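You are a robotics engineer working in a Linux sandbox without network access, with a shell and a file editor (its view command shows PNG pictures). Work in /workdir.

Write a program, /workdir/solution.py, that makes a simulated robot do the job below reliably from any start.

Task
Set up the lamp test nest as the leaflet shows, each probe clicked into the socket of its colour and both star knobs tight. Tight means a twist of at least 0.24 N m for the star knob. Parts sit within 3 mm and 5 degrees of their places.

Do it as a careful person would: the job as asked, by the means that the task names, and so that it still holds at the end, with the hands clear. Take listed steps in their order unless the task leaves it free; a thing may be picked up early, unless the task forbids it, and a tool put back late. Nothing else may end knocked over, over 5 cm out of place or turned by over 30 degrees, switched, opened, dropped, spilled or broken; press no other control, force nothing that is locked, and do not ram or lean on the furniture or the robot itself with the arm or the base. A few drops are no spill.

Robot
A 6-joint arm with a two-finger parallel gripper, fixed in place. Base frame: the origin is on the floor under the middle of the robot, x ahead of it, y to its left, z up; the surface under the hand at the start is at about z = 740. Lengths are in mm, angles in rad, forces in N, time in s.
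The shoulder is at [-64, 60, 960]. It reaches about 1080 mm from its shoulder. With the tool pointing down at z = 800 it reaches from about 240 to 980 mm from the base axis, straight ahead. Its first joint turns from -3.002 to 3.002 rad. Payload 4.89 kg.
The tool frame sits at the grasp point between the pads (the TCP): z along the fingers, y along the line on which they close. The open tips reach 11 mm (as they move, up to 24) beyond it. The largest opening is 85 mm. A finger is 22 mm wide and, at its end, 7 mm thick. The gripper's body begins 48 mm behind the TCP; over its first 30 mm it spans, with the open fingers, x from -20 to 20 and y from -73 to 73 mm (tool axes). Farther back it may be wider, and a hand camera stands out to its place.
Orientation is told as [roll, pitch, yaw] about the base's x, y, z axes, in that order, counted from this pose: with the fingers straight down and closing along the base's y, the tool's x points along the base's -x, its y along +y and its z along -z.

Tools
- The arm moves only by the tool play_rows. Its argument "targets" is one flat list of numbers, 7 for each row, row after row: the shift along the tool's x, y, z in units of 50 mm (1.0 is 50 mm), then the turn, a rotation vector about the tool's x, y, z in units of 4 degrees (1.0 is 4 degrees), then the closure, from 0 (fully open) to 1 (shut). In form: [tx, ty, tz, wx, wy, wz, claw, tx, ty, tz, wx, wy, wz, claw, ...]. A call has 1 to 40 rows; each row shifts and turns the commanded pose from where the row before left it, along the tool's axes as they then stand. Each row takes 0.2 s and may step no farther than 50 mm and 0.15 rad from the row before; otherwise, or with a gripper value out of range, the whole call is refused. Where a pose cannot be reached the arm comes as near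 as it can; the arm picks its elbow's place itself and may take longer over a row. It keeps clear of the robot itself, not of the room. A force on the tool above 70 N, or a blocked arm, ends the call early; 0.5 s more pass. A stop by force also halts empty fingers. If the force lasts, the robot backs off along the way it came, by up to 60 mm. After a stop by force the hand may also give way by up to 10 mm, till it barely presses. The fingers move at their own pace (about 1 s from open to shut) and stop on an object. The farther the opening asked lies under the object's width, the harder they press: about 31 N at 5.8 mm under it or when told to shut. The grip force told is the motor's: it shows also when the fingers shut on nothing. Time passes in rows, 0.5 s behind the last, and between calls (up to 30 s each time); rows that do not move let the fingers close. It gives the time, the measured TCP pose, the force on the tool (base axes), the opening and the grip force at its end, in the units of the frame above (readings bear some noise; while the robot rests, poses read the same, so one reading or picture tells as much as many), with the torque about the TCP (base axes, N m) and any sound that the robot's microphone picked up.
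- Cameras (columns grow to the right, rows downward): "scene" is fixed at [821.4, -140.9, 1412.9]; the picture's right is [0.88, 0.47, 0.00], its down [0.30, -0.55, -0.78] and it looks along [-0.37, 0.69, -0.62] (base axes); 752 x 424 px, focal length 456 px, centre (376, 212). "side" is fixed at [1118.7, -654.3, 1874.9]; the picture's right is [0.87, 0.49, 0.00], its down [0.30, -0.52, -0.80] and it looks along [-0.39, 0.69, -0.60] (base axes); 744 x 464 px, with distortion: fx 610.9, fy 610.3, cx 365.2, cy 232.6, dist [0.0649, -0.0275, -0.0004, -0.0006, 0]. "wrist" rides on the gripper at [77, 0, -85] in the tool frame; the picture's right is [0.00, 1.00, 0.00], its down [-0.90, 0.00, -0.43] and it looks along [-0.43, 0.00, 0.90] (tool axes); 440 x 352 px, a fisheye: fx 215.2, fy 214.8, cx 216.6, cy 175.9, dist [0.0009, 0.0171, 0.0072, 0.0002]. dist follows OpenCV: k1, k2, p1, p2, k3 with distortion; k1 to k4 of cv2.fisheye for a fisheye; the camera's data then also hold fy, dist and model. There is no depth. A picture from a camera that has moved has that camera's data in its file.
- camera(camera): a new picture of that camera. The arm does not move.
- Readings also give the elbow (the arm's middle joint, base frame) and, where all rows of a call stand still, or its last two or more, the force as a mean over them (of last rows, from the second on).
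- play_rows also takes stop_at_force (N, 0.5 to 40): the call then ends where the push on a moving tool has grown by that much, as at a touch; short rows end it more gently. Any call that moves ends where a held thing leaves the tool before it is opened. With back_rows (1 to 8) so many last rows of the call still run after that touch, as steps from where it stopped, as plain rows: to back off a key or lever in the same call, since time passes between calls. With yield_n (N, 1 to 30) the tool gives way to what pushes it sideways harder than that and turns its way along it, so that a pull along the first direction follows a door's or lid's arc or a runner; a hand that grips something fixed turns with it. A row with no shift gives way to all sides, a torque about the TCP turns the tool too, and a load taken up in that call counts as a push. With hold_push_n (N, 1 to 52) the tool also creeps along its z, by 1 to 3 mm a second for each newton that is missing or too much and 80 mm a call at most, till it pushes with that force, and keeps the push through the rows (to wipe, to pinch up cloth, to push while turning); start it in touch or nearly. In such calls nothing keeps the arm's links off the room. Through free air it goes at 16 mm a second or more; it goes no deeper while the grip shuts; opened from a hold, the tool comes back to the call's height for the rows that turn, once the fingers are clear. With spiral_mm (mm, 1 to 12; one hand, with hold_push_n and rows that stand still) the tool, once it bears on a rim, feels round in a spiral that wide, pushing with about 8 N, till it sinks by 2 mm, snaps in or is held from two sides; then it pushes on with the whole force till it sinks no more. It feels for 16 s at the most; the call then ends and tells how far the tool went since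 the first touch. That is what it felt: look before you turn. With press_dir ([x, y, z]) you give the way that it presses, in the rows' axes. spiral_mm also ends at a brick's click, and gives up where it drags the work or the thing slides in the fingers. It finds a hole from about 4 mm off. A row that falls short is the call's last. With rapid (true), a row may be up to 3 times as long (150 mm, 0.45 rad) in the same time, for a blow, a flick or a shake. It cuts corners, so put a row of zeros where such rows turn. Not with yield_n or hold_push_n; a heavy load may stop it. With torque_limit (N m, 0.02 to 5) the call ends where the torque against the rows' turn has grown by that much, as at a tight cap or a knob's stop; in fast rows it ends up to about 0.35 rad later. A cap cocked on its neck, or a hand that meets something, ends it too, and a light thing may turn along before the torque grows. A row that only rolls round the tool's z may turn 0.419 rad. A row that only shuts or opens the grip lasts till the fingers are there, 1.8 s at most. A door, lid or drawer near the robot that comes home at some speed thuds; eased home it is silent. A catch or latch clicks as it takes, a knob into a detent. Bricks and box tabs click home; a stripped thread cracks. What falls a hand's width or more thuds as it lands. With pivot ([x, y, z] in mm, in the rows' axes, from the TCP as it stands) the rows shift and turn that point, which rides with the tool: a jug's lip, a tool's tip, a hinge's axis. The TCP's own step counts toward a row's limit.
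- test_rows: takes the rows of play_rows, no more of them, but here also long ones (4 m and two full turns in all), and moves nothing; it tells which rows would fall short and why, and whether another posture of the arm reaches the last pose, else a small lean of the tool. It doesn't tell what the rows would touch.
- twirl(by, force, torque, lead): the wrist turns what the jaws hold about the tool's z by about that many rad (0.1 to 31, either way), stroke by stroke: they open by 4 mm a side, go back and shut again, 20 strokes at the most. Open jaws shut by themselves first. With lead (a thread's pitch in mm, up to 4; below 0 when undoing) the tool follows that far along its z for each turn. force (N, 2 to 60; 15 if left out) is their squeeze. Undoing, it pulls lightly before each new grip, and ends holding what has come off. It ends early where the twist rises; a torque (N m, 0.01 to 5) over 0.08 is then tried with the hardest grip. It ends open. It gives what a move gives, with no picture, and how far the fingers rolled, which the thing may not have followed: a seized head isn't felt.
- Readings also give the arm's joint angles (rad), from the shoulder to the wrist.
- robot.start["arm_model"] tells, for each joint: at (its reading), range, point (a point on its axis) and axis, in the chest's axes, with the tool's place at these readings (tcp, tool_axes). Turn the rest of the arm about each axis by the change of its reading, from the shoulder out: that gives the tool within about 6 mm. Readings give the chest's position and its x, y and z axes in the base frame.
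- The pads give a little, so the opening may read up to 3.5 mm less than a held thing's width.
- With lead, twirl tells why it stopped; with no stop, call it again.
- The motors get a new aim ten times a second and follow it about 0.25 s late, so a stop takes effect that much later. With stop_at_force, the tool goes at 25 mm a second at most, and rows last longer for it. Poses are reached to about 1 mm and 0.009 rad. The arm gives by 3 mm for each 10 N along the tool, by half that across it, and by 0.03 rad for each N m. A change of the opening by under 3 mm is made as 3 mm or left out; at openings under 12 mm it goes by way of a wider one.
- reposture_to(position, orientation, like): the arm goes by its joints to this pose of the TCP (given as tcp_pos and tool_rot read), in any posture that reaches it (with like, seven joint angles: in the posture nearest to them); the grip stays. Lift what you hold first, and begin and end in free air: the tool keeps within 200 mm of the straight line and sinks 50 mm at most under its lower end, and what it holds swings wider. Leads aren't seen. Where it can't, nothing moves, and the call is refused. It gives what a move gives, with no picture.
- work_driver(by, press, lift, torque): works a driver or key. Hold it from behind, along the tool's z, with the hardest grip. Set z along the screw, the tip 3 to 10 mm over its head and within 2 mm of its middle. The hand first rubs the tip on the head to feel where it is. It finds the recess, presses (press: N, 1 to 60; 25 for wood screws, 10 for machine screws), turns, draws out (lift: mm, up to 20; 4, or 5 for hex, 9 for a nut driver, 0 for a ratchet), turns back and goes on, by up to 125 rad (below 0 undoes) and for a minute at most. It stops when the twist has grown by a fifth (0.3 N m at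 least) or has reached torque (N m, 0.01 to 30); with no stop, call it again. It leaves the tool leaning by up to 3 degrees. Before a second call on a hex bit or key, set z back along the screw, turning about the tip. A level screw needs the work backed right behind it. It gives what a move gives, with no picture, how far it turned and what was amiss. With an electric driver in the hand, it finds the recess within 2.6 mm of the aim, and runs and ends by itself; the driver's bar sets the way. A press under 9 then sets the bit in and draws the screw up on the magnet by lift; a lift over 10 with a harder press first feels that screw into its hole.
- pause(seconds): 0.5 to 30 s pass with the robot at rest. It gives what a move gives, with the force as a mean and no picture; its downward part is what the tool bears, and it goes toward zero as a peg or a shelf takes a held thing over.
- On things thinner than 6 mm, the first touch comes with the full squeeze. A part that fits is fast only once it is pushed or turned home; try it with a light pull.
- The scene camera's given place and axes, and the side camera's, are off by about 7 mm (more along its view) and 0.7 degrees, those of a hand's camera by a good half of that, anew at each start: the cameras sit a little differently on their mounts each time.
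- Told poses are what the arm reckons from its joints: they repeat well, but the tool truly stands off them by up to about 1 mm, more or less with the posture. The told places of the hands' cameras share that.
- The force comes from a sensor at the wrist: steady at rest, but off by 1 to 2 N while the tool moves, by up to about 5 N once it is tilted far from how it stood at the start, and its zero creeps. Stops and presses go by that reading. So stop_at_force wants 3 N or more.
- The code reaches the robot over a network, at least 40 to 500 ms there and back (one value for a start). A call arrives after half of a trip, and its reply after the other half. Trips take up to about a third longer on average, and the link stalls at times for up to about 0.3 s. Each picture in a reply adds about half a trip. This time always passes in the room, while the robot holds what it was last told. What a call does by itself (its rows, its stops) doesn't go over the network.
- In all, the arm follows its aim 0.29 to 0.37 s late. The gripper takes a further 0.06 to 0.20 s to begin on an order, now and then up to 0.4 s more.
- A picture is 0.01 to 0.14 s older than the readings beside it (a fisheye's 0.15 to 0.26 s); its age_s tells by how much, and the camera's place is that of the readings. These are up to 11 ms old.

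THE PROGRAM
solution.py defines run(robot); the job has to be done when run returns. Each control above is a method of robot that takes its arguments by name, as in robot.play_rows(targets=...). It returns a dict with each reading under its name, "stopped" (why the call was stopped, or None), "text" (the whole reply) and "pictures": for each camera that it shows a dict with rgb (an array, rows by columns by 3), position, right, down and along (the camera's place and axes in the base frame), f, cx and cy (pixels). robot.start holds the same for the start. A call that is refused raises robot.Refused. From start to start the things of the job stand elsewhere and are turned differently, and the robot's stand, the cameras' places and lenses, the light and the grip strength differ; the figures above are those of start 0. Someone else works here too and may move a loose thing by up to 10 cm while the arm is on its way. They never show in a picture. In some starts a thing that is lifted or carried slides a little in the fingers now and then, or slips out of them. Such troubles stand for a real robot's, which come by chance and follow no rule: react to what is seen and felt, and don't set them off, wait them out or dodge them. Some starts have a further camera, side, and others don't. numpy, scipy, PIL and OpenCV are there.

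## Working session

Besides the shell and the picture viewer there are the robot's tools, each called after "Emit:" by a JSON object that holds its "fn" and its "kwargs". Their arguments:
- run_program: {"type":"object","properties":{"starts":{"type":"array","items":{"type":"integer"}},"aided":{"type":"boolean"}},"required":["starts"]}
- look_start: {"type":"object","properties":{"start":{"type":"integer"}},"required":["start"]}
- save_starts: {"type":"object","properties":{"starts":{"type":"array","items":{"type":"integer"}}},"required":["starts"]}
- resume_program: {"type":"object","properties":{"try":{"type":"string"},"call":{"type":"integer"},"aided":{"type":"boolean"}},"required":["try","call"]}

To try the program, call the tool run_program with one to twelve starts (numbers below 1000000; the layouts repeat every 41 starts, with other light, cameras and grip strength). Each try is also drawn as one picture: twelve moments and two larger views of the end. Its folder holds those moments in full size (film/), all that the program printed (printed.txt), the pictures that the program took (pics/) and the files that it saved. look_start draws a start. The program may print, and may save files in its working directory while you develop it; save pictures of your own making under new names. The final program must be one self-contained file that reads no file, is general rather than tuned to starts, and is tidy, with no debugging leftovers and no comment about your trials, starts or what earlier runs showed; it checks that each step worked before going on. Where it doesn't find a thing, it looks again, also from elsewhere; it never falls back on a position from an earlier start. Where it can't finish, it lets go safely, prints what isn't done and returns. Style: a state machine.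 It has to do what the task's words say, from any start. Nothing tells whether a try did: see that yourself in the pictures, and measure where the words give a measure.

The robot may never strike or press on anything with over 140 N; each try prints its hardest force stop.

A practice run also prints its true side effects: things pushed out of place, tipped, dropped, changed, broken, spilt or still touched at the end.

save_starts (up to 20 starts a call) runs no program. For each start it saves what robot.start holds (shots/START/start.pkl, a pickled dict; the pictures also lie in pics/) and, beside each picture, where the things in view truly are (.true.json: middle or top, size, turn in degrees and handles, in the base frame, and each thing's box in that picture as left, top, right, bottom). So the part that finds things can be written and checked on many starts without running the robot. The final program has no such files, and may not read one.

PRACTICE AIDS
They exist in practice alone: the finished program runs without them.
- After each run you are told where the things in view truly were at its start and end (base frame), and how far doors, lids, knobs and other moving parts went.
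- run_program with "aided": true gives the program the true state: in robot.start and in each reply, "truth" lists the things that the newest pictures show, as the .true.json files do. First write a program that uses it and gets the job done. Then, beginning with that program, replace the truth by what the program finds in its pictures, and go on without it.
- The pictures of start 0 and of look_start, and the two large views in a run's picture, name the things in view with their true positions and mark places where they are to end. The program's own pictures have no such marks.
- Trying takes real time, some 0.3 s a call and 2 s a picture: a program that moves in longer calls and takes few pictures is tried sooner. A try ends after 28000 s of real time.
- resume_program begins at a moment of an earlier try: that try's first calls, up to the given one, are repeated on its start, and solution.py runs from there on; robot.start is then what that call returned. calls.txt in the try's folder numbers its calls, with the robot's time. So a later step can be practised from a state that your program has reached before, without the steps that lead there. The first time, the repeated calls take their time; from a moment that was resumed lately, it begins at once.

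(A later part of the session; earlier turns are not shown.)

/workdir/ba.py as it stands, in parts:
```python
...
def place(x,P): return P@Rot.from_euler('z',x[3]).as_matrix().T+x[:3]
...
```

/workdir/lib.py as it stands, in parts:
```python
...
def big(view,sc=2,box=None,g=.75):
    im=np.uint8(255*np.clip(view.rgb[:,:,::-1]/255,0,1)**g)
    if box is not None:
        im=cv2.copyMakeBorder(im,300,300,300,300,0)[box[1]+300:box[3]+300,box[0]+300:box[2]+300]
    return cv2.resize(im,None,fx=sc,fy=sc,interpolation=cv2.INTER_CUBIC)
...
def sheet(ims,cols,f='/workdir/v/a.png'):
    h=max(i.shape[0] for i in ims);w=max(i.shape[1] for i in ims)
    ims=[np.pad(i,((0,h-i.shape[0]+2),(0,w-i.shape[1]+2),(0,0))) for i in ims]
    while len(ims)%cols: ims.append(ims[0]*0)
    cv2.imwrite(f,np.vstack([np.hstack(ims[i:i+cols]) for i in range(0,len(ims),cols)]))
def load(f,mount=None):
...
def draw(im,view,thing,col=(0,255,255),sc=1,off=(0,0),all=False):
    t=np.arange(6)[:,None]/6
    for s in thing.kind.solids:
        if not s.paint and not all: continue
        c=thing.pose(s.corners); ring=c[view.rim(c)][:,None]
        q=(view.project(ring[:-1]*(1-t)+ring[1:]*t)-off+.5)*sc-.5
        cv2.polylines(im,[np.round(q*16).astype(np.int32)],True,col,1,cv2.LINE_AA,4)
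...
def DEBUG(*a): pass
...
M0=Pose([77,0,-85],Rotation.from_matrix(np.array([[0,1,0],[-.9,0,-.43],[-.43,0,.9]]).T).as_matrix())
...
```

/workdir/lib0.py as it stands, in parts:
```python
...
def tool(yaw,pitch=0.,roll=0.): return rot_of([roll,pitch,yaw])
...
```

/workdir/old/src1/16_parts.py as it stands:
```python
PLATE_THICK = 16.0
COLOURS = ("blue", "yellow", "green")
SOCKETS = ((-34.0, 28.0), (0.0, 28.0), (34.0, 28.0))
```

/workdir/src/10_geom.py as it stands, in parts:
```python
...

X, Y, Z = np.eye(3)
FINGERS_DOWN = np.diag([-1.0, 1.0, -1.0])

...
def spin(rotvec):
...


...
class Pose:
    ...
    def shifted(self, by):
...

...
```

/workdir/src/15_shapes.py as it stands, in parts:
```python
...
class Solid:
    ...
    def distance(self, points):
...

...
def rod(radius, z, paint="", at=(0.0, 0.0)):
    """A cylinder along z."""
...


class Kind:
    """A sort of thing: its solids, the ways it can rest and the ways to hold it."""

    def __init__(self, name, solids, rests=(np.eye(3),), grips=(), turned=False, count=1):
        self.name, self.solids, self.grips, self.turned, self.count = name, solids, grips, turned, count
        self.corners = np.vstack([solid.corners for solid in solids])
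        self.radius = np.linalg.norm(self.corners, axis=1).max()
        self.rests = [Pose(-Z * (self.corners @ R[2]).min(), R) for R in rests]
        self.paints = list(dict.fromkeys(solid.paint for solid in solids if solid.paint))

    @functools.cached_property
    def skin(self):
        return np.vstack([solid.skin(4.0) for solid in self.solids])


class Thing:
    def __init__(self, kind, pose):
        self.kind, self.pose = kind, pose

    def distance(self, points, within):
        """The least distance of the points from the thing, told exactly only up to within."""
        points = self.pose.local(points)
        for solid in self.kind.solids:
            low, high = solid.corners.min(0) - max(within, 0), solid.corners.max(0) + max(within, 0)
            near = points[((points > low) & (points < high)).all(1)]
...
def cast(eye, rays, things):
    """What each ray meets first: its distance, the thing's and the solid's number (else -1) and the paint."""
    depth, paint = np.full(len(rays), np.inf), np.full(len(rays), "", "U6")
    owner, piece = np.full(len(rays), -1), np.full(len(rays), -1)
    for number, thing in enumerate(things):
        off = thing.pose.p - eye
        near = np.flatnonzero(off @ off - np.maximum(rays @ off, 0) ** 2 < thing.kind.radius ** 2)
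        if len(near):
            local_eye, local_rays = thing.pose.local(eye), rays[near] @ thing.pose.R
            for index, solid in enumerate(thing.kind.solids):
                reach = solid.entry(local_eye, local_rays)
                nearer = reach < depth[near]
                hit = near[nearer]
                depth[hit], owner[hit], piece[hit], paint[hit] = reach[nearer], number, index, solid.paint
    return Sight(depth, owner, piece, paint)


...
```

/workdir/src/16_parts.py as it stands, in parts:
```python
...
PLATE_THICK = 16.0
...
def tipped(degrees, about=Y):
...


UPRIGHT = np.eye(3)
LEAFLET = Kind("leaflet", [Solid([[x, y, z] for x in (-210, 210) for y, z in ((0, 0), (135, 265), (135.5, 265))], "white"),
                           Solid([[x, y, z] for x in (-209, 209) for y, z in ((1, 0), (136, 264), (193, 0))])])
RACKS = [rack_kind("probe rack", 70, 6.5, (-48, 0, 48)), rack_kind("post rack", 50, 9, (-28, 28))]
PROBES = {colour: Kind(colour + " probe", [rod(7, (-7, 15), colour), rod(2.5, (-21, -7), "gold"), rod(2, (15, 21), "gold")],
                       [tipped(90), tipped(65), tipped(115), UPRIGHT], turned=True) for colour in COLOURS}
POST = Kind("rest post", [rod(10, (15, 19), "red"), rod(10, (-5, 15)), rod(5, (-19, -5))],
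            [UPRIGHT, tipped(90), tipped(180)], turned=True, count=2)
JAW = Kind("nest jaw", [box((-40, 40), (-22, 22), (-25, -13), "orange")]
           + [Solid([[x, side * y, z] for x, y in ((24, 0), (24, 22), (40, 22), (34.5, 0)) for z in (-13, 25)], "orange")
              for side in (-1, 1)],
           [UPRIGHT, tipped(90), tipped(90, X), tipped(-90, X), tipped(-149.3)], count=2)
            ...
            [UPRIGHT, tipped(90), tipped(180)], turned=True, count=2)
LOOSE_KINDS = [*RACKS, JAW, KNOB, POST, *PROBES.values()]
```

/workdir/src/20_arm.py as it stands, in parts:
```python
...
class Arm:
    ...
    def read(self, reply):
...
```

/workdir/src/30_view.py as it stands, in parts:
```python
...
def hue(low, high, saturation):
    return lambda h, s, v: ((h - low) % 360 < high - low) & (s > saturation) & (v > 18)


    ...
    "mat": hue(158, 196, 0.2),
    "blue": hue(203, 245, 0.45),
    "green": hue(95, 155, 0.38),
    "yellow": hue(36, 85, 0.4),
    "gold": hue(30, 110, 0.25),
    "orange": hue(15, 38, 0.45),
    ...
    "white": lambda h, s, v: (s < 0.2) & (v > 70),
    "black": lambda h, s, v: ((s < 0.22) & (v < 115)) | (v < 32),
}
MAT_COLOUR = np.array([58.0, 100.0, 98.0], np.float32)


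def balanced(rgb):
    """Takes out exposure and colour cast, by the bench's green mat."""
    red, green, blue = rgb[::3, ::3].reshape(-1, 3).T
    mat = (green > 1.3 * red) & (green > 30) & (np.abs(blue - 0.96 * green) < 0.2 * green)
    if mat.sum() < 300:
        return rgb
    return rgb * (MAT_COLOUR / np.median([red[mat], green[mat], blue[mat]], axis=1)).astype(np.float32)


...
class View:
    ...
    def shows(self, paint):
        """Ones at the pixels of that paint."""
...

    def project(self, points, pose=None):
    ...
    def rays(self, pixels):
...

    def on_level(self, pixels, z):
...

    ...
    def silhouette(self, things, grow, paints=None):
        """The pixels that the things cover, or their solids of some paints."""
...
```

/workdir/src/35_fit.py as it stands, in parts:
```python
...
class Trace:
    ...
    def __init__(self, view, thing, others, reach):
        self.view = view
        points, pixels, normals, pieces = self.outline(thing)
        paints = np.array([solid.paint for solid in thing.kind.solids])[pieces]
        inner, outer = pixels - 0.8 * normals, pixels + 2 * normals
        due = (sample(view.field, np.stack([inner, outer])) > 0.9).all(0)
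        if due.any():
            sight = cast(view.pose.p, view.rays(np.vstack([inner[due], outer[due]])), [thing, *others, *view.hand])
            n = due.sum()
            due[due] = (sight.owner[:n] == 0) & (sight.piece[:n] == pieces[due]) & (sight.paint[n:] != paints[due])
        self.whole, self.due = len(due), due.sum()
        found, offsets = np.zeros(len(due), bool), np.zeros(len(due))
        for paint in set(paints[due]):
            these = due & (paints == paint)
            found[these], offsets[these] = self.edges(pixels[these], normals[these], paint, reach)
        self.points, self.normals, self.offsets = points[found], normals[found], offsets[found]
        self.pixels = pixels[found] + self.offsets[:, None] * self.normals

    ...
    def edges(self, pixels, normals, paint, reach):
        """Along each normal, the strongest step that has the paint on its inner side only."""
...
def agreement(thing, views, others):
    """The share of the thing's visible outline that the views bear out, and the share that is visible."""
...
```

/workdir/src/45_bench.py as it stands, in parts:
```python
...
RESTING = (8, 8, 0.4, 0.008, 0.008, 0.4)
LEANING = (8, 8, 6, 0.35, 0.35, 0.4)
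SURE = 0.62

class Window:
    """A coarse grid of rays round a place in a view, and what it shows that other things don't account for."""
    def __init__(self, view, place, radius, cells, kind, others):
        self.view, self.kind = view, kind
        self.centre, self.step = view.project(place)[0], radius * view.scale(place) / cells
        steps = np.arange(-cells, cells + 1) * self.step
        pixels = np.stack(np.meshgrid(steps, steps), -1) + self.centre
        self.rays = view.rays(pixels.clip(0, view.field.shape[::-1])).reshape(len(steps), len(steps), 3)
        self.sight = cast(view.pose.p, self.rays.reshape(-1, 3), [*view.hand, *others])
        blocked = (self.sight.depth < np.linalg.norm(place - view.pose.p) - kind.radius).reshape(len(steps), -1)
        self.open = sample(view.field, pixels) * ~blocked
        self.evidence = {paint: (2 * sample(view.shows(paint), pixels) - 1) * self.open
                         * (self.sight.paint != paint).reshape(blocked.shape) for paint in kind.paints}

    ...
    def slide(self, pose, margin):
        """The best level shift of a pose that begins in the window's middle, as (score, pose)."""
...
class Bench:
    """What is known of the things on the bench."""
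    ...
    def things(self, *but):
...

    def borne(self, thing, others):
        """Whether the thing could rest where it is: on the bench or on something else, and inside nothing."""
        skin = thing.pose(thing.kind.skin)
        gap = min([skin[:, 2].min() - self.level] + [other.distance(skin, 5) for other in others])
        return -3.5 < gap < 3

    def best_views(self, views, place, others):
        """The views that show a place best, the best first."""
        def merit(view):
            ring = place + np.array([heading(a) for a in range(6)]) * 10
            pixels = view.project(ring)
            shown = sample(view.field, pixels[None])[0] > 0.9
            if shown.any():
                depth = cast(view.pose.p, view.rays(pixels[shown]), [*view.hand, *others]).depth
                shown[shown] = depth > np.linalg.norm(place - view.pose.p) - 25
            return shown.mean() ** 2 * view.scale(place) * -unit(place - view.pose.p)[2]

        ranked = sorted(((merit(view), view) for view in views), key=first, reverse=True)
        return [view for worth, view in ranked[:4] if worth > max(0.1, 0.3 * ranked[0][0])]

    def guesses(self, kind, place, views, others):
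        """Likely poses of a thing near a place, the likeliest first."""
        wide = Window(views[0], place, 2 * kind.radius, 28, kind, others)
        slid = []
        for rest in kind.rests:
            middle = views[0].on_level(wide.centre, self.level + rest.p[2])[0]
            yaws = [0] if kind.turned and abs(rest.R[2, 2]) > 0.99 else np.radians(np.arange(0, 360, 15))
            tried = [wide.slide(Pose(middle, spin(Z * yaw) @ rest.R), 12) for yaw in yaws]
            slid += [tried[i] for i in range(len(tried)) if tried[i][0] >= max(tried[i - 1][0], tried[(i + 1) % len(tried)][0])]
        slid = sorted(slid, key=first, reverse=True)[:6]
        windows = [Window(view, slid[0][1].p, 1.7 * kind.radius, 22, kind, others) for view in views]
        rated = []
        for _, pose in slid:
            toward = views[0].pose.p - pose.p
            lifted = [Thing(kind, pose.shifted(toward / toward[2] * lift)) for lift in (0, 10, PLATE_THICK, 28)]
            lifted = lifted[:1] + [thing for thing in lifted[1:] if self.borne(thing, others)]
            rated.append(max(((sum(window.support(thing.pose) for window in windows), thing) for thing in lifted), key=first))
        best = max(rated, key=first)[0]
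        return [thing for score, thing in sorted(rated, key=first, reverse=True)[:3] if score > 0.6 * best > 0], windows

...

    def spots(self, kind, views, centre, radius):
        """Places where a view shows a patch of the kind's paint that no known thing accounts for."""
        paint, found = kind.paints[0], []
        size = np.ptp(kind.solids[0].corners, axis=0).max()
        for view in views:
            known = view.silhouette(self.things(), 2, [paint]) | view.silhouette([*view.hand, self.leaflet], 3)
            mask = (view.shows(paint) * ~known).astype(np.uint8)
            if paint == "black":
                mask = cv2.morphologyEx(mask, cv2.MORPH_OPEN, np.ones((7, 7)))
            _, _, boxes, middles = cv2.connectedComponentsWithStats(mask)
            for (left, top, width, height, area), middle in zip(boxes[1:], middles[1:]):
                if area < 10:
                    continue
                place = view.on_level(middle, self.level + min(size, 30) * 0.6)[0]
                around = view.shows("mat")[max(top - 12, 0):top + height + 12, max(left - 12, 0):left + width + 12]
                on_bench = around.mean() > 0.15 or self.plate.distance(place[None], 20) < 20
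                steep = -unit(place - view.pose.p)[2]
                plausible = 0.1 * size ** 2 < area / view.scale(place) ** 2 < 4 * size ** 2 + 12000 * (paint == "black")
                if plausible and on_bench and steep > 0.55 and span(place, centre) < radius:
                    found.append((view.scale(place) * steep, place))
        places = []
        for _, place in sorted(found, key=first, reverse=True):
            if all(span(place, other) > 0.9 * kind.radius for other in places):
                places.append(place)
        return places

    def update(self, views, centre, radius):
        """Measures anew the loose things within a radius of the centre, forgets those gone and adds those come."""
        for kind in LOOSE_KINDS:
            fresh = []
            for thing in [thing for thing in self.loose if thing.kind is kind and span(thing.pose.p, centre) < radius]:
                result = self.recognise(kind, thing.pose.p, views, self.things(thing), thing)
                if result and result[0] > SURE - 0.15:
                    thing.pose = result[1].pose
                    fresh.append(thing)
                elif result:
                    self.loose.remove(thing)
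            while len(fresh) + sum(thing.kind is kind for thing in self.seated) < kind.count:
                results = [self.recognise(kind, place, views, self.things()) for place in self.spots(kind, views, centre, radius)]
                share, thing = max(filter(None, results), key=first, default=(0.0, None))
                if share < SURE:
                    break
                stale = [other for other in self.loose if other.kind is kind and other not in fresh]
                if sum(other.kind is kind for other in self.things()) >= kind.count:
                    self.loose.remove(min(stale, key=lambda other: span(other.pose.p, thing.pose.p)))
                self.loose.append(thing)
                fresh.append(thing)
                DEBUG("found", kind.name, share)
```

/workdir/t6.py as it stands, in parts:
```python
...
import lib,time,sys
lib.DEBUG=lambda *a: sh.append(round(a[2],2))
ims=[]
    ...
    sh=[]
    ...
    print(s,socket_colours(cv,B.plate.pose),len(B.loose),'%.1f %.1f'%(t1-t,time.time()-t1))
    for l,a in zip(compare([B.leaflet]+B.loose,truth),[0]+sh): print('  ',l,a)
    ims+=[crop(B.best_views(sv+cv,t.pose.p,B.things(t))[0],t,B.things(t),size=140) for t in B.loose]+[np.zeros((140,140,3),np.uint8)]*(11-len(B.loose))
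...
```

View /workdir/v/a.png

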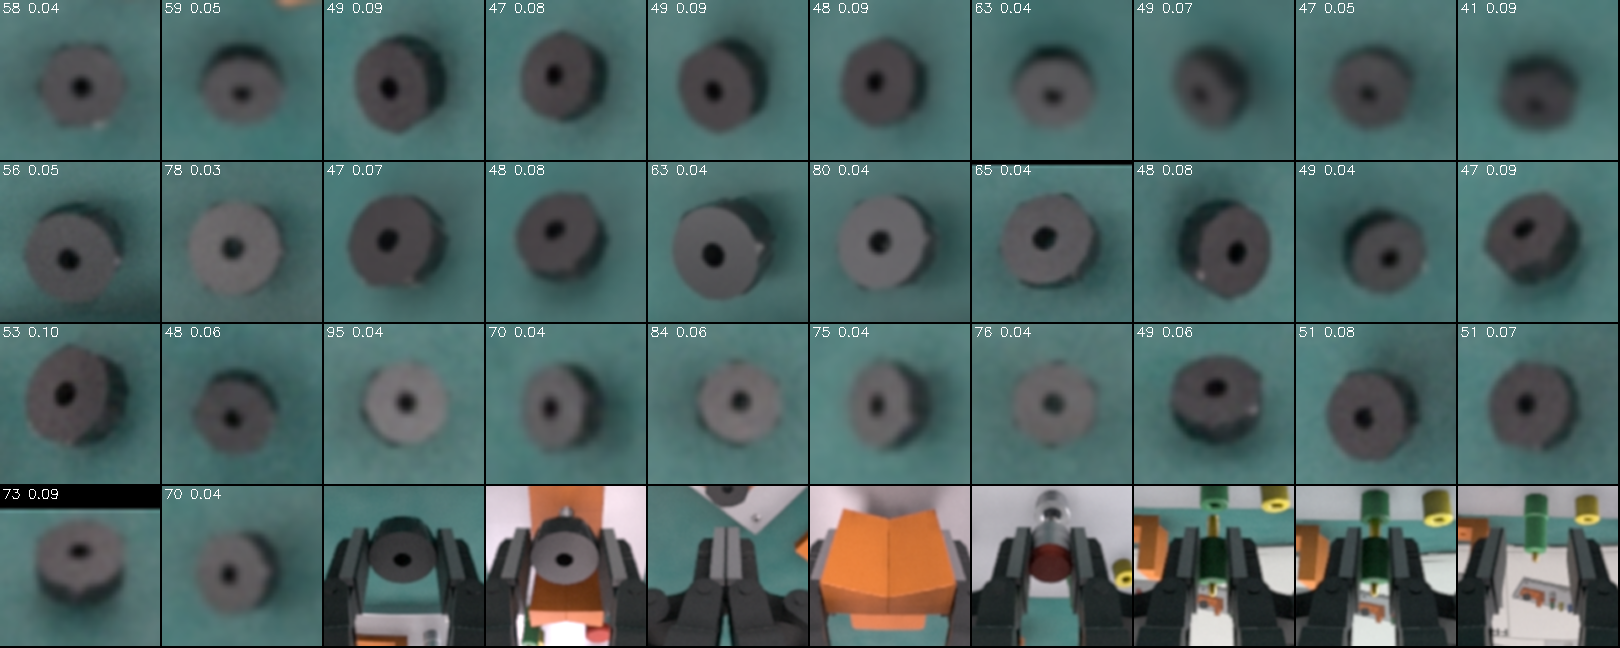

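```bash
cd /workdir; python3 - <<'E'
import re
s=open('src/15_shapes.py').read()
s=s.replace('''    """A sort of thing: its solids, the ways it can rest and the ways to hold it."""

    def __init__(self, name, solids, rests=(np.eye(3),), grips=(), turned=False, count=1):
        self.name, self.solids, self.grips, self.turned, self.count = name, solids, grips, turned, count
''','''    """A sort of thing and the ways it can rest; a shiny one shows other paints when it lies on its side."""

    def __init__(self, name, solids, rests=(UPRIGHT,), lying=None, turned=False, count=1):
        self.name, self.solids, self.lying, self.turned, self.count = name, solids, lying or solids, turned, count
''').replace("for solid in solids if solid.paint))","for solid in solids + self.lying if solid.paint))")
s=s.replace('''        self.kind, self.pose = kind, pose

''','''        self.kind, self.pose = kind, pose

    @property
    def solids(self):
        return self.kind.lying if abs(self.pose.R[2, 2]) < 0.5 else self.kind.solids

''').replace("enumerate(thing.kind.solids)","enumerate(thing.solids)")
open('src/15_shapes.py','w').write(s)
for f in ('src/30_view.py','src/35_fit.py','lib.py'):
    s=open(f).read().replace("thing.kind.solids","thing.solids"); open(f,'w').write(s)
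s=open('src/10_geom.py').read().replace("X, Y, Z = np.eye(3)\n","X, Y, Z = UPRIGHT = np.eye(3)\n"); open('src/10_geom.py','w').write(s)
s=open('src/16_parts.py').read().replace("UPRIGHT = np.eye(3)\n","")
s=s.replace('''            [UPRIGHT, tipped(90), tipped(180)], turned=True, count=2)
JAW''','''            [UPRIGHT, tipped(90), tipped(180)],
            [rod(10, (15, 19), "red"), rod(9, (-5, 15), "white"), rod(4.5, (-19, -5), "white")], turned=True, count=2)
JAW''')
a=s.index('KNOB = '); b=s.index('LOOSE_KINDS')
s=s[:a]+'''KNOB = Kind("star knob", [rod(15.7, (11.3, 11.5), "grey"), rod(3.4, (11.5, 11.55), "hole"),
                          rod(15.7, (-3.5, -3.3), "grey"), rod(3.4, (-11.55, -11.5), "hole"),
                          rod(16.5, (-3.3, 10.5)), rod(7, (-11.5, -3.5))],
            [UPRIGHT, tipped(90), tipped(180)],
            [rod(16, (-3.5, 11.5), "black"), rod(7, (-11.5, -3.5), "black")], turned=True, count=2)
'''+s[b:]
open('src/16_parts.py','w').write(s)
s=open('src/30_view.py').read()
s=s.replace('''    "black":''','''    "grey": lambda h, s, v: (s < 0.2) & (v > 30) & (v < 130),
    "hole": lambda h, s, v: v < 0.8 * cv2.blur(v, (19, 19)),
    "black":''')
open('src/30_view.py','w').write(s)
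s=open('src/45_bench.py').read()
s=s.replace("paint, found = kind.paints[0], []","paint, found = kind.lying[0].paint, []").replace("view.silhouette(self.things(), 2, [paint])",'view.silhouette(self.things(), 2, [paint, "grey"])').replace("SURE = 0.62","SURE = 0.5")
s=s.replace('''* (self.sight.paint != paint).reshape(blocked.shape)''','''* ~alike(self.sight.paint, paint).reshape(blocked.shape)''')
open('src/45_bench.py','w').write(s)
s=open('src/30_view.py').read()
s=s.replace('''def balanced(rgb):''','''def alike(paints, paint):
    """Which of the paints could be taken for that one."""
    return np.isin(paints, LOOKALIKES.get(paint, []) + [paint])


def balanced(rgb):''').replace('MAT_COLOUR = np','LOOKALIKES = {"grey": ["black"], "black": ["grey"], "yellow": ["gold"], "gold": ["yellow"]}\nMAT_COLOUR = np')
open('src/30_view.py','w').write(s)
s=open('src/35_fit.py').read()
s=s.replace('''        if due.any():
            sight = cast(view.pose.p, view.rays(np.vstack([inner[due], outer[due]])), [thing, *others, *view.hand])
            n = due.sum()
            due[due] = (sight.owner[:n] == 0) & (sight.piece[:n] == pieces[due]) & (sight.paint[n:] != paints[due])
        self.whole, self.due = len(due), due.sum()
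        found, offsets = np.zeros(len(due), bool), np.zeros(len(due))
        for paint in set(paints[due]):
            these = due & (paints == paint)
            found[these], offsets[these] = self.edges(pixels[these], normals[these], paint, reach)
''','''        n = len(due)
        sight = cast(view.pose.p, view.rays(np.vstack([inner, outer]).clip(0, view.field.shape[::-1])), [thing, *others, *view.hand])
        due &= (sight.owner[:n] == 0) & (sight.piece[:n] == pieces)
        found, offsets = np.zeros(n, bool), np.zeros(n)
        for paint in set(paints):
            due &= (paints != paint) | ~alike(sight.paint[n:], paint)
            these = due & (paints == paint)
            if these.any():
                found[these], offsets[these] = self.edges(pixels[these], normals[these], paint, reach)
        self.whole, self.due = n, due.sum()
''')
open('src/35_fit.py','w').write(s)
E
python3 t6.py 1 3 5 7 8 10 19 27 | cut -c1-70 | paste - - - 
```

```text
1 ['blue', 'yellow', 'green'] 11 1.8 10.6	   leaflet d=[ 1.1  1.4 -0.2] tilt 0/0 yaw -0.4 0	   probe rack d=[-0.1 -0.9  0.1] tilt 1/0 yaw 179.5 0.84
   post rack d=[ 0.7 -2.2  0. ] tilt 0/0 yaw -179.5 0.77	   nest jaw d=[ 0.1 -1.2 -0.4] tilt 0/0 yaw -0.2 0.94	   nest jaw d=[-0.1 -0.8 -0.2] tilt 0/0 yaw -0.4 0.81
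   star knob d=[4.2 0.2 3.1] tilt 74/0 0.81	   star knob d=[-3.3 -3.   5.1] tilt 108/0 0.79	   rest post d=[ 1.1 -1.  -0.9] tilt 0/0 0.87
   rest post d=[ 0.  -4.3 -0.7] tilt 15/0 0.86	   blue probe d=[-1.1 -0.2 -0.6] tilt 90/90 0.75	   yellow probe d=[ 0.6 -0.5  0. ] tilt 115/114 0.8
   green probe d=[ 0.  -1.6 -1. ] tilt 90/90 0.56	3 ['blue', 'yellow', 'green'] 10 1.7 9.7	   leaflet d=[ 3.4 -0.9 -1.1] tilt 0/0 yaw 0.4 0
   probe rack d=[ 0.2  0.2 -0.5] tilt 1/0 yaw 179.5 0.78	   post rack d=[ 0.5 -0.4 -0.3] tilt 0/0 yaw 179.9 0.72	   nest jaw d=[ 0.6  0.4 -0.7] tilt 0/0 yaw 0.0 0.89
   nest jaw d=[ 0.1 -0.6 -0.7] tilt 0/0 yaw -0.9 0.87	   star knob d=[2.  3.2 3.4] tilt 72/0 0.78	   star knob d=[3.1 1.  2.5] tilt 72/0 0.75
   rest post d=[ 0.   0.9 -1.1] tilt 0/0 0.88	   rest post d=[ 0.5  1.2 -1. ] tilt 0/0 0.87	   yellow probe d=[-0.2  1.4 -0.9] tilt 90/90 0.83
   green probe d=[ 0.3  0.7 -0.9] tilt 90/90 0.74	5 ['blue', 'yellow', 'green'] 11 1.9 9.4	   leaflet d=[0.5 0.2 2.7] tilt 0/0 yaw 0.3 0
   probe rack d=[0.4 0.3 0.6] tilt 1/0 yaw 0.3 0.75	   post rack d=[ 1.  -1.7  1.3] tilt 0/0 yaw 0.5 0.77	   nest jaw d=[ 0.6 -0.6  1.6] tilt 0/0 yaw -0.3 0.86
   nest jaw d=[ 1.5 -1.2  1.2] tilt 0/0 yaw -0.3 0.78	   star knob d=[ 0.8 -0.1  1.7] tilt 0/0 0.9	   star knob d=[ 0.8 -1.   1.3] tilt 0/0 0.79
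   rest post d=[0.2 0.6 0.8] tilt 0/0 0.9	   rest post d=[ 0.5 -0.5  0.8] tilt 0/0 0.86	   blue probe d=[0.7 0.3 0.6] tilt 90/90 0.59
   yellow probe d=[ 1.5 -0.1  0.9] tilt 90/90 0.73	   green probe d=[ 0.5 -0.1 -0.2] tilt 83/90 0.51	7 ['blue', 'yellow', 'green'] 11 1.7 11.2
   leaflet d=[0.6 2.  1.8] tilt 0/0 yaw -0.2 0	   probe rack d=[-0.9  0.   1.3] tilt 1/0 yaw -0.3 0.83	   post rack d=[-1.1  0.3  1. ] tilt 0/0 yaw -0.7 0.82
   nest jaw d=[0.8 0.8 0.8] tilt 0/0 yaw -0.3 0.92	   nest jaw d=[2.1 0.9 0.6] tilt 0/0 yaw 0.4 0.87	   star knob d=[ 4.4 -0.1  3.2] tilt 69/0 0.78
   star knob d=[ 1.3 -2.6  4.7] tilt 74/0 0.6	   rest post d=[-0.8  0.2  0.5] tilt 0/0 0.88	   rest post d=[-2.4  2.3  0.6] tilt 90/90 0.67
   blue probe d=[-1.   1.1  0.9] tilt 90/90 0.59	   yellow probe d=[0.4 0.6 0.6] tilt 90/90 0.86	   green probe d=[-0.   2.   0.6] tilt 90/90 0.71
8 ['blue', 'yellow', 'green'] 11 1.8 14.9	   leaflet d=[2.7 1.4 0.5] tilt 0/0 yaw 0.3 0	   probe rack d=[-1.2  0.4 -0. ] tilt 0/0 yaw -0.1 0.8
   post rack d=[-1.1 -0.9  0.7] tilt 0/0 yaw -0.1 0.78	   nest jaw d=[ 0.8 -0.3 -0.5] tilt 0/0 yaw 0.1 0.83	   nest jaw d=[ 0.5  0.5 -0. ] tilt 0/0 yaw 0.6 0.8
   star knob d=[-2.   4.   5.1] tilt 90/0 0.82	   star knob d=[-0.8 -3.7  5.2] tilt 90/0 0.69	   rest post d=[ 0.4  0.3 -0.6] tilt 0/0 0.94
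   rest post d=[-0.8  0.5 -0.8] tilt 0/0 0.92	   blue probe d=[-0.3 -0.6  2. ] tilt 115/104 0.58	   yellow probe d=[-0.9  0.5 -0.4] tilt 90/90 0.8
   green probe d=[-1.3  0.6 -0.5] tilt 90/90 0.76	10 ['blue', 'yellow', 'green'] 11 1.9 11.1	   leaflet d=[ 2.  -0.5  1.5] tilt 0/0 yaw 0.2 0
   probe rack d=[ 1.  -0.8 -0.2] tilt 0/0 yaw 179.8 0.77	   post rack d=[ 2.4 -1.4  0.2] tilt 0/0 yaw -0.3 0.75	   nest jaw d=[ 2.1 -2.6 -0.9] tilt 0/0 yaw 0.1 0.85
   nest jaw d=[ 1.6 -2.2 -0.9] tilt 0/0 yaw -0.3 0.81	   star knob d=[-2.7 -2.3  4.7] tilt 90/0 0.84	   star knob d=[-2.3  1.3  4.5] tilt 90/0 0.72
   rest post d=[ 1.2 -0.9 -1. ] tilt 0/0 0.93	   rest post d=[ 1.5 -1.2 -0.8] tilt 0/0 0.86	   blue probe d=[ 2.4 -2.   0.5] tilt 97/94 0.64
   yellow probe d=[ 1.3 -0.1 -0.5] tilt 90/90 0.81	   green probe d=[ 2.2 -1.7 -1.1] tilt 101/90 0.65	19 ['blue', 'yellow', 'green'] 11 1.5 13.5
   leaflet d=[-0.   2.4 -0.2] tilt 0/0 yaw 0.2 0	   probe rack d=[-0.3  0.4  0.4] tilt 1/0 yaw -0.3 0.82	   post rack d=[-0.7 -0.9  0.4] tilt 0/0 yaw -0.6 0.75
   nest jaw d=[-0.6  0.  -0.5] tilt 0/0 yaw -0.7 0.89	   nest jaw d=[-0.9  0.  -0.3] tilt 1/0 yaw -0.1 0.85	   star knob d=[-1.4 -0.   0.1] tilt 0/0 0.91
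   star knob d=[-1.5  2.6  4.3] tilt 109/0 0.77	   rest post d=[ 0.1  0.1 -0.8] tilt 0/0 0.92	   rest post d=[-0.2 -0.1 -0.7] tilt 0/0 0.86
   blue probe d=[-1.   0.9 -0.3] tilt 90/90 0.71	   yellow probe d=[-0.8  0.9 -0.3] tilt 90/90 0.79	   green probe d=[-0.2  0.8 -0.2] tilt 90/90 0.74
27 ['blue', 'yellow', 'green'] 11 1.8 10.5	   leaflet d=[1.2 2.6 0.1] tilt 0/0 yaw -0.2 0	   probe rack d=[-1.5  0.7 -0.5] tilt 1/0 yaw 0.5 0.82
   post rack d=[-1.5 -0.4 -0.5] tilt 0/0 yaw 0.5 0.75	   nest jaw d=[ 0.2  0.8 -0.6] tilt 0/0 yaw -0.6 0.86	   nest jaw d=[-0.7  0.9 -0.5] tilt 0/0 yaw 0.1 0.81
   star knob d=[-0.5  1.4 -0.5] tilt 0/0 0.88	   star knob d=[ 2.8 -1.6  4.3] tilt 90/0 0.75	   rest post d=[-0.7  0.8 -1.2] tilt 0/0 0.9
   rest post d=[-1.5  1.3 -1.1] tilt 90/90 0.59	   blue probe d=[-1.8  1.2 -1.1] tilt 90/90 0.51	   yellow probe d=[-0.8  0.9 -0.1] tilt 88/90 0.79
   green probe d=[-1.   0.7 -1. ] tilt 113/106 0.64		
```

View /workdir/v/a.png

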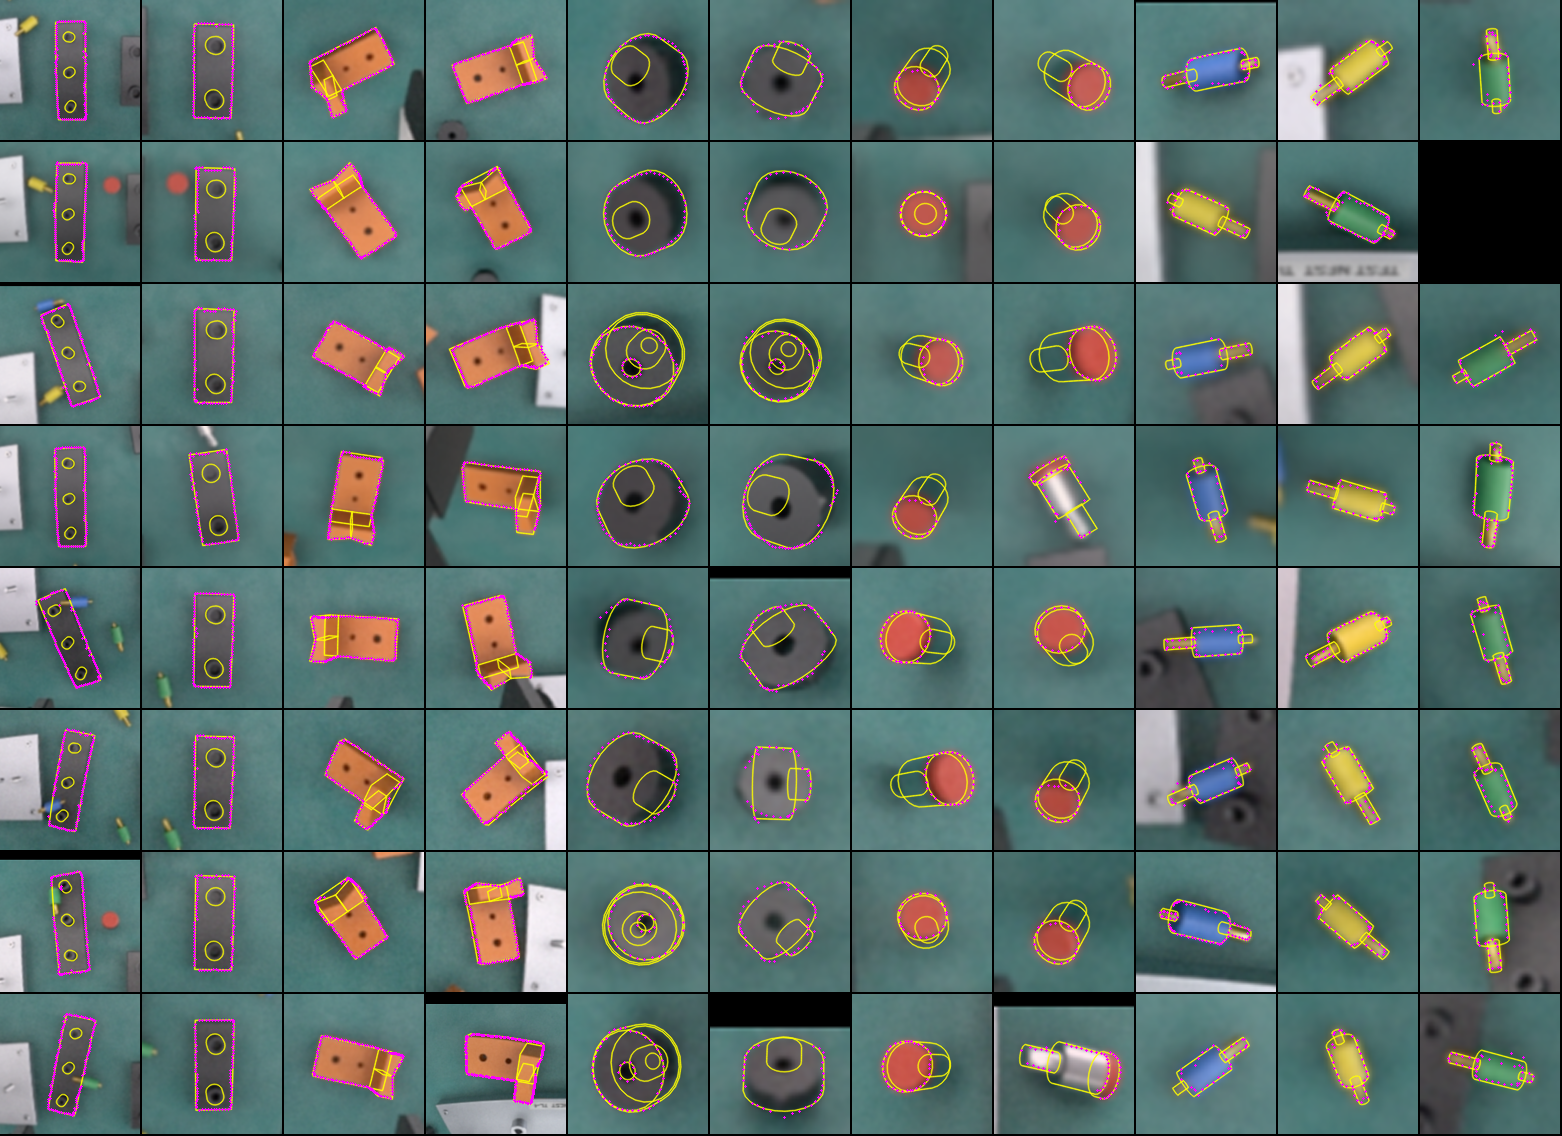

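```bash
cd /workdir; cat > t8.py <<'E'
from lib import *
cal=pickle.load(open('cal.pkl','rb')); ims=[]
def masked(v,p,col,half=22,size=132):
    c=v.project(p)[0].astype(int); b=[c[0]-half,c[1]-half,c[0]+half,c[1]+half]; im=big(v,size/2/half,b)
    for paint,cc in ((col,(255,255,255)),('gold',(0,0,255))):
        m=cv2.copyMakeBorder(v.shows(paint),300,300,300,300,0)[b[1]+300:b[3]+300,b[0]+300:b[2]+300]
        m=cv2.resize(m,(size,size))>.5; cv2.drawContours(im,cv2.findContours(m.astype(np.uint8),cv2.RETR_LIST,cv2.CHAIN_APPROX_NONE)[0],-1,cc,1)
    return im
for s in cal:
    m=Pose(*cal[s][2:]); vs=[load(f'runs/012_start{s}/{n}{i}.pkl',m) for n in 'cs' for i in range(6)]
    for col in ('blue','green'):
        x=[x for v in vs for x in v.truth if x['name']==col+' test probe'][0]; p=np.array(x['centre'])
        bv=Bench().best_views(vs,p,[]); ims+=[masked(v,p,col) for v in (bv*3)[:3]]
for n in ('p_pre','p_grip','p_up','p_hover','p_in','p_done'):
    v=load(f'runs/010_start41/{n}.pkl',M0); ims.append(masked(v,v.tool([0,0,18]),'green',44))
sheet(ims,12)
E
python3 t8.py
```

```text
(no output)
```

View /workdir/v/a.png

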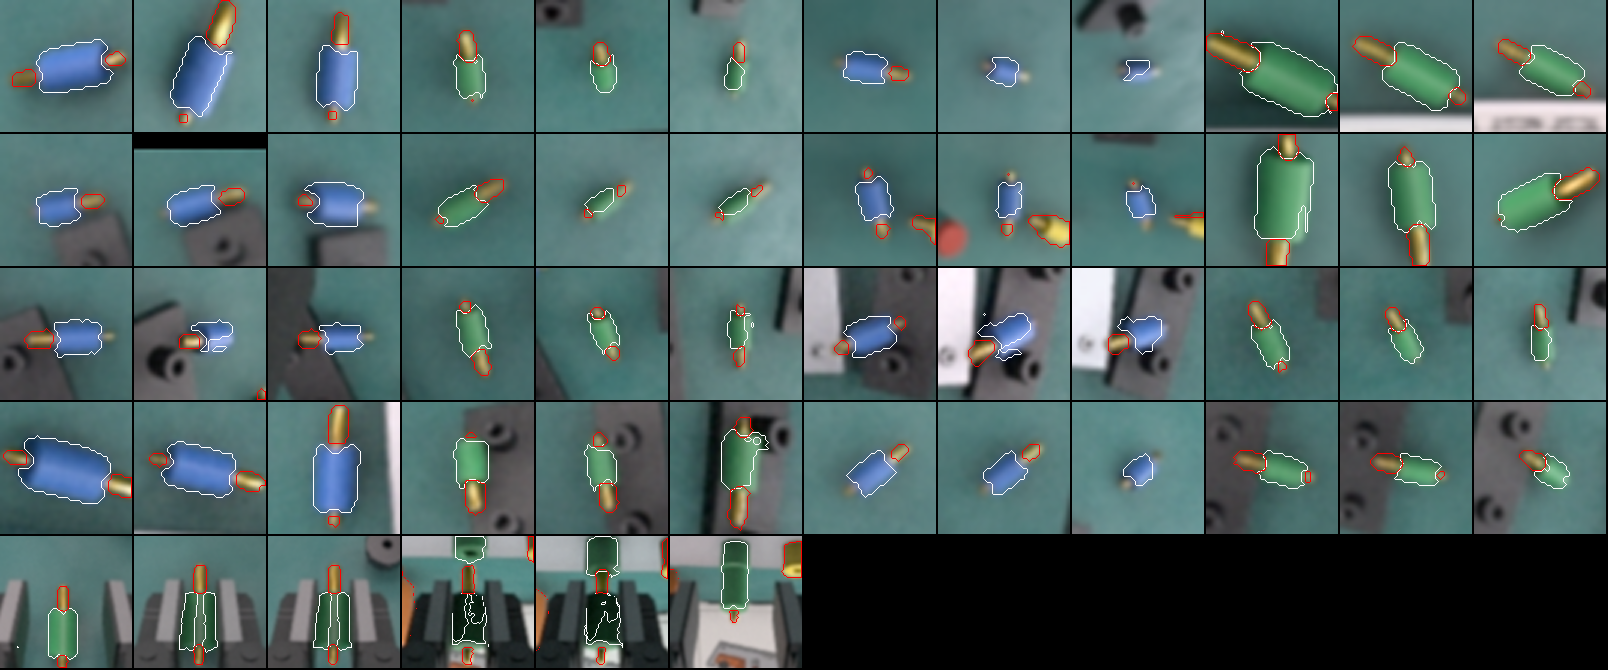

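```bash
cd /workdir; python3 - <<'E'
s=open('src/30_view.py').read()
s=s.replace("(s > saturation) & (v > 18)","(s > saturation) & (s * v > 7)").replace("hue(203, 245, 0.45)","hue(203, 250, 0.27)").replace("hue(95, 155, 0.38)","hue(95, 156, 0.24)").replace("hue(30, 110, 0.25)","hue(25, 115, 0.15)").replace("hue(36, 85, 0.4)","hue(37, 85, 0.33)")
open('src/30_view.py','w').write(s)
s=open('src/16_parts.py').read().replace("[tipped(90), tipped(65), tipped(115), UPRIGHT]","[tipped(90), UPRIGHT]")
open('src/16_parts.py','w').write(s)
s=open('src/45_bench.py').read()
a=s.index("    def borne("); b=s.index("    def best_views(")
s=s[:a]+'''    def propped(self, thing, others):
        """Whether the thing bears on another one, and sinks into nothing."""
        skin = thing.pose(thing.kind.skin)
        return -3.5 < min(other.distance(skin, 5) for other in others) < 3 and skin[:, 2].min() > self.level - 3.5

'''+s[b:]
a=s.index("    def guesses("); b=s.index("    def spots(")
s=s[:a]+'''    def guesses(self, kind, place, view, others):
        """For each way of resting, the likeliest poses near a place, as (number of the rest, pose)."""
        window, found = Window(view, place, 2 * kind.radius, 28, kind, others), []
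        for number, rest in enumerate(kind.rests):
            middle = view.on_level(window.centre, self.level + rest.p[2])[0]
            yaws = [0] if kind.turned and abs(rest.R[2, 2]) > 0.99 else np.radians(np.arange(0, 360, 15))
            tried = [window.slide(Pose(middle, spin(Z * yaw) @ rest.R), 12) for yaw in yaws]
            peaks = [tried[i] for i in range(len(tried)) if tried[i][0] >= max(tried[i - 1][0], tried[i + 1 - len(tried)][0])]
            found += [(score, number, pose) for score, pose in sorted(peaks, key=first, reverse=True)[:2]]
        best = max(found, key=first)[0]
        return [(number, pose) for score, number, pose in found if score > 0.45 * best > 0 or (number == 0 and score > 0)]

    def recognise(self, kind, place, views, others):
        """The best account of a thing near a place, as (agreement, thing); None if no view shows the place."""
        views = self.best_views(views, place, others)
        if not views:
            return None
        windows = [Window(view, place, 2.2 * kind.radius, 26, kind, others) for view in views]

        def support(thing):
            return sum(window.support(thing.pose) for window in windows)

        fits = []
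        for number, pose in self.guesses(kind, place, views[0], others):
            toward, rarity = views[0].pose.p - pose.p, 0.08 * (number > 0)
            levels = [Thing(kind, pose.shifted(toward / toward[2] * lift)) for lift in (0, 10, PLATE_THICK, 28)]
            guess = max(levels[:1] + [thing for thing in levels[1:] if self.propped(thing, others)], key=support)
            fits.append((rarity, fit(guess, views, others, RESTING, 5)))
            if kind not in RACKS and len(views) > 1 and min(other.distance(guess.pose.p[None], 99) for other in others) < kind.radius + 5:
                leaning = fit(guess, views, others, LEANING, 6)
                if self.propped(leaning, others):
                    fits.append((rarity + 0.04, leaning))
        rated, areas = [], [support(thing) for _, thing in fits]
        for (rarity, thing), area in zip(fits, areas):
            share, visible = agreement(thing, views, others)
            most = max(rival for rival, (_, other) in zip(areas, fits) if other.solids is thing.solids)
            rated.append((share * min(1.0, visible / 0.12) - rarity - 0.5 * (1 - area / max(most, 1)), thing))
        DEBUG("rated", kind.name, [(round(r, 2), round(float(t.pose.R[2, 2]), 2)) for r, t in rated])
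        return max(rated, key=first, default=(0.0, None))

'''+s[b:]
s=s.replace("self.things(thing), thing)","self.things(thing))")
open('src/45_bench.py','w').write(s)
s=open('t6.py').read().replace("sh.append(round(a[2],2))","a[0]=='found' and sh.append(round(a[2],2))").replace("print('  ',l,a)","print('  ',l,a) if ('probe d' in l or 'knob' in l or ('post d' in l and 'tilt 0/0' not in l)) else 0")
open('t6.py','w').write(s)
E
python3 t6.py 1 3 5 7 8 10 19 27 | cut -c1-70 | paste - - - 
```

```text
1 ['blue', 'yellow', 'green'] 11 1.8 9.8	   star knob d=[ 0.4 -0.9 -0.1] tilt 0/0 0.9	   star knob d=[-0.  -2.  -0.2] tilt 0/0 0.86
   blue probe d=[-1.1 -0.2 -0.5] tilt 90/90 0.77	   yellow probe d=[ 1.  -0.7  0.6] tilt 114/114 0.78	   green probe d=[ 0.  -1.6 -0.9] tilt 90/90 0.64
3 ['blue', 'yellow', 'green'] 11 1.8 8.7	   star knob d=[ 0.4  0.1 -0.5] tilt 0/0 0.89	   star knob d=[-0.3 -0.8 -0.6] tilt 0/0 0.86
   blue probe d=[ 0.8  0.9 -1.1] tilt 90/90 0.56	   yellow probe d=[-0.1  1.4 -1. ] tilt 90/90 0.81	   green probe d=[ 0.4  0.6 -1. ] tilt 90/90 0.75
5 ['blue', 'yellow', 'green'] 11 1.8 9.2	   star knob d=[ 0.8 -0.1  1.7] tilt 0/0 0.9	   star knob d=[ 0.8 -1.1  1.3] tilt 0/0 0.76
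   blue probe d=[0.8 0.3 0.6] tilt 90/90 0.6	   yellow probe d=[ 1.4 -0.1  0.9] tilt 90/90 0.76	   green probe d=[ 0.1 -0.3  0.9] tilt 90/90 0.76
7 ['blue', 'yellow', 'green'] 11 1.7 9.8	   star knob d=[-0.5  1.1  1.5] tilt 0/0 0.9	   star knob d=[0.1 0.3 1.2] tilt 0/0 0.89
   rest post d=[-2.3  2.3  0.6] tilt 90/90 0.63	   blue probe d=[-1.1  1.2  1. ] tilt 90/90 0.74	   yellow probe d=[0.4 0.6 0.6] tilt 90/90 0.88
   green probe d=[0.  2.  0.6] tilt 90/90 0.74	8 ['blue', 'yellow', 'green'] 11 1.6 13.1	   star knob d=[-0.3  0.7  0.3] tilt 0/0 0.89
   star knob d=[0.4 0.9 0.1] tilt 0/0 0.84	   blue probe d=[-0.1 -0.2  0.1] tilt 104/104 0.68	   yellow probe d=[-0.8  0.6 -0.3] tilt 90/90 0.81
   green probe d=[-1.4  0.8 -0.5] tilt 90/90 0.78	10 ['blue', 'yellow', 'green'] 11 1.7 11.1	   star knob d=[ 1.6 -1.7 -0.2] tilt 0/0 0.91
   star knob d=[ 0.5 -1.4 -0.3] tilt 0/0 0.91	   blue probe d=[ 2.3 -2.   0.6] tilt 96/94 0.72	   yellow probe d=[ 1.3 -0.1 -0.4] tilt 90/90 0.83
   green probe d=[ 1.4 -2.2 -0.5] tilt 90/90 0.71	19 ['blue', 'yellow', 'green'] 11 1.7 13.6	   star knob d=[-1.5 -0.1  0.1] tilt 0/0 0.9
   star knob d=[-0.7 -0.6 -0.2] tilt 0/0 0.88	   blue probe d=[-1.   0.9 -0.3] tilt 90/90 0.72	   yellow probe d=[-0.7  1.  -0.3] tilt 90/90 0.86
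   green probe d=[-0.1  0.8 -0.3] tilt 90/90 0.78	27 ['blue', 'yellow', 'green'] 11 1.5 9.5	   star knob d=[-0.5  1.5 -0.5] tilt 0/0 0.9
   star knob d=[ 0.4  0.8 -0.5] tilt 0/0 0.9	   rest post d=[-1.6  1.3 -1. ] tilt 90/90 0.51	   blue probe d=[-2.   1.4 -1.1] tilt 90/90 0.64
   yellow probe d=[-0.9  1.5 -0.7] tilt 90/90 0.85	   green probe d=[-0.8  0.8 -0.8] tilt 111/106 0.7	
```

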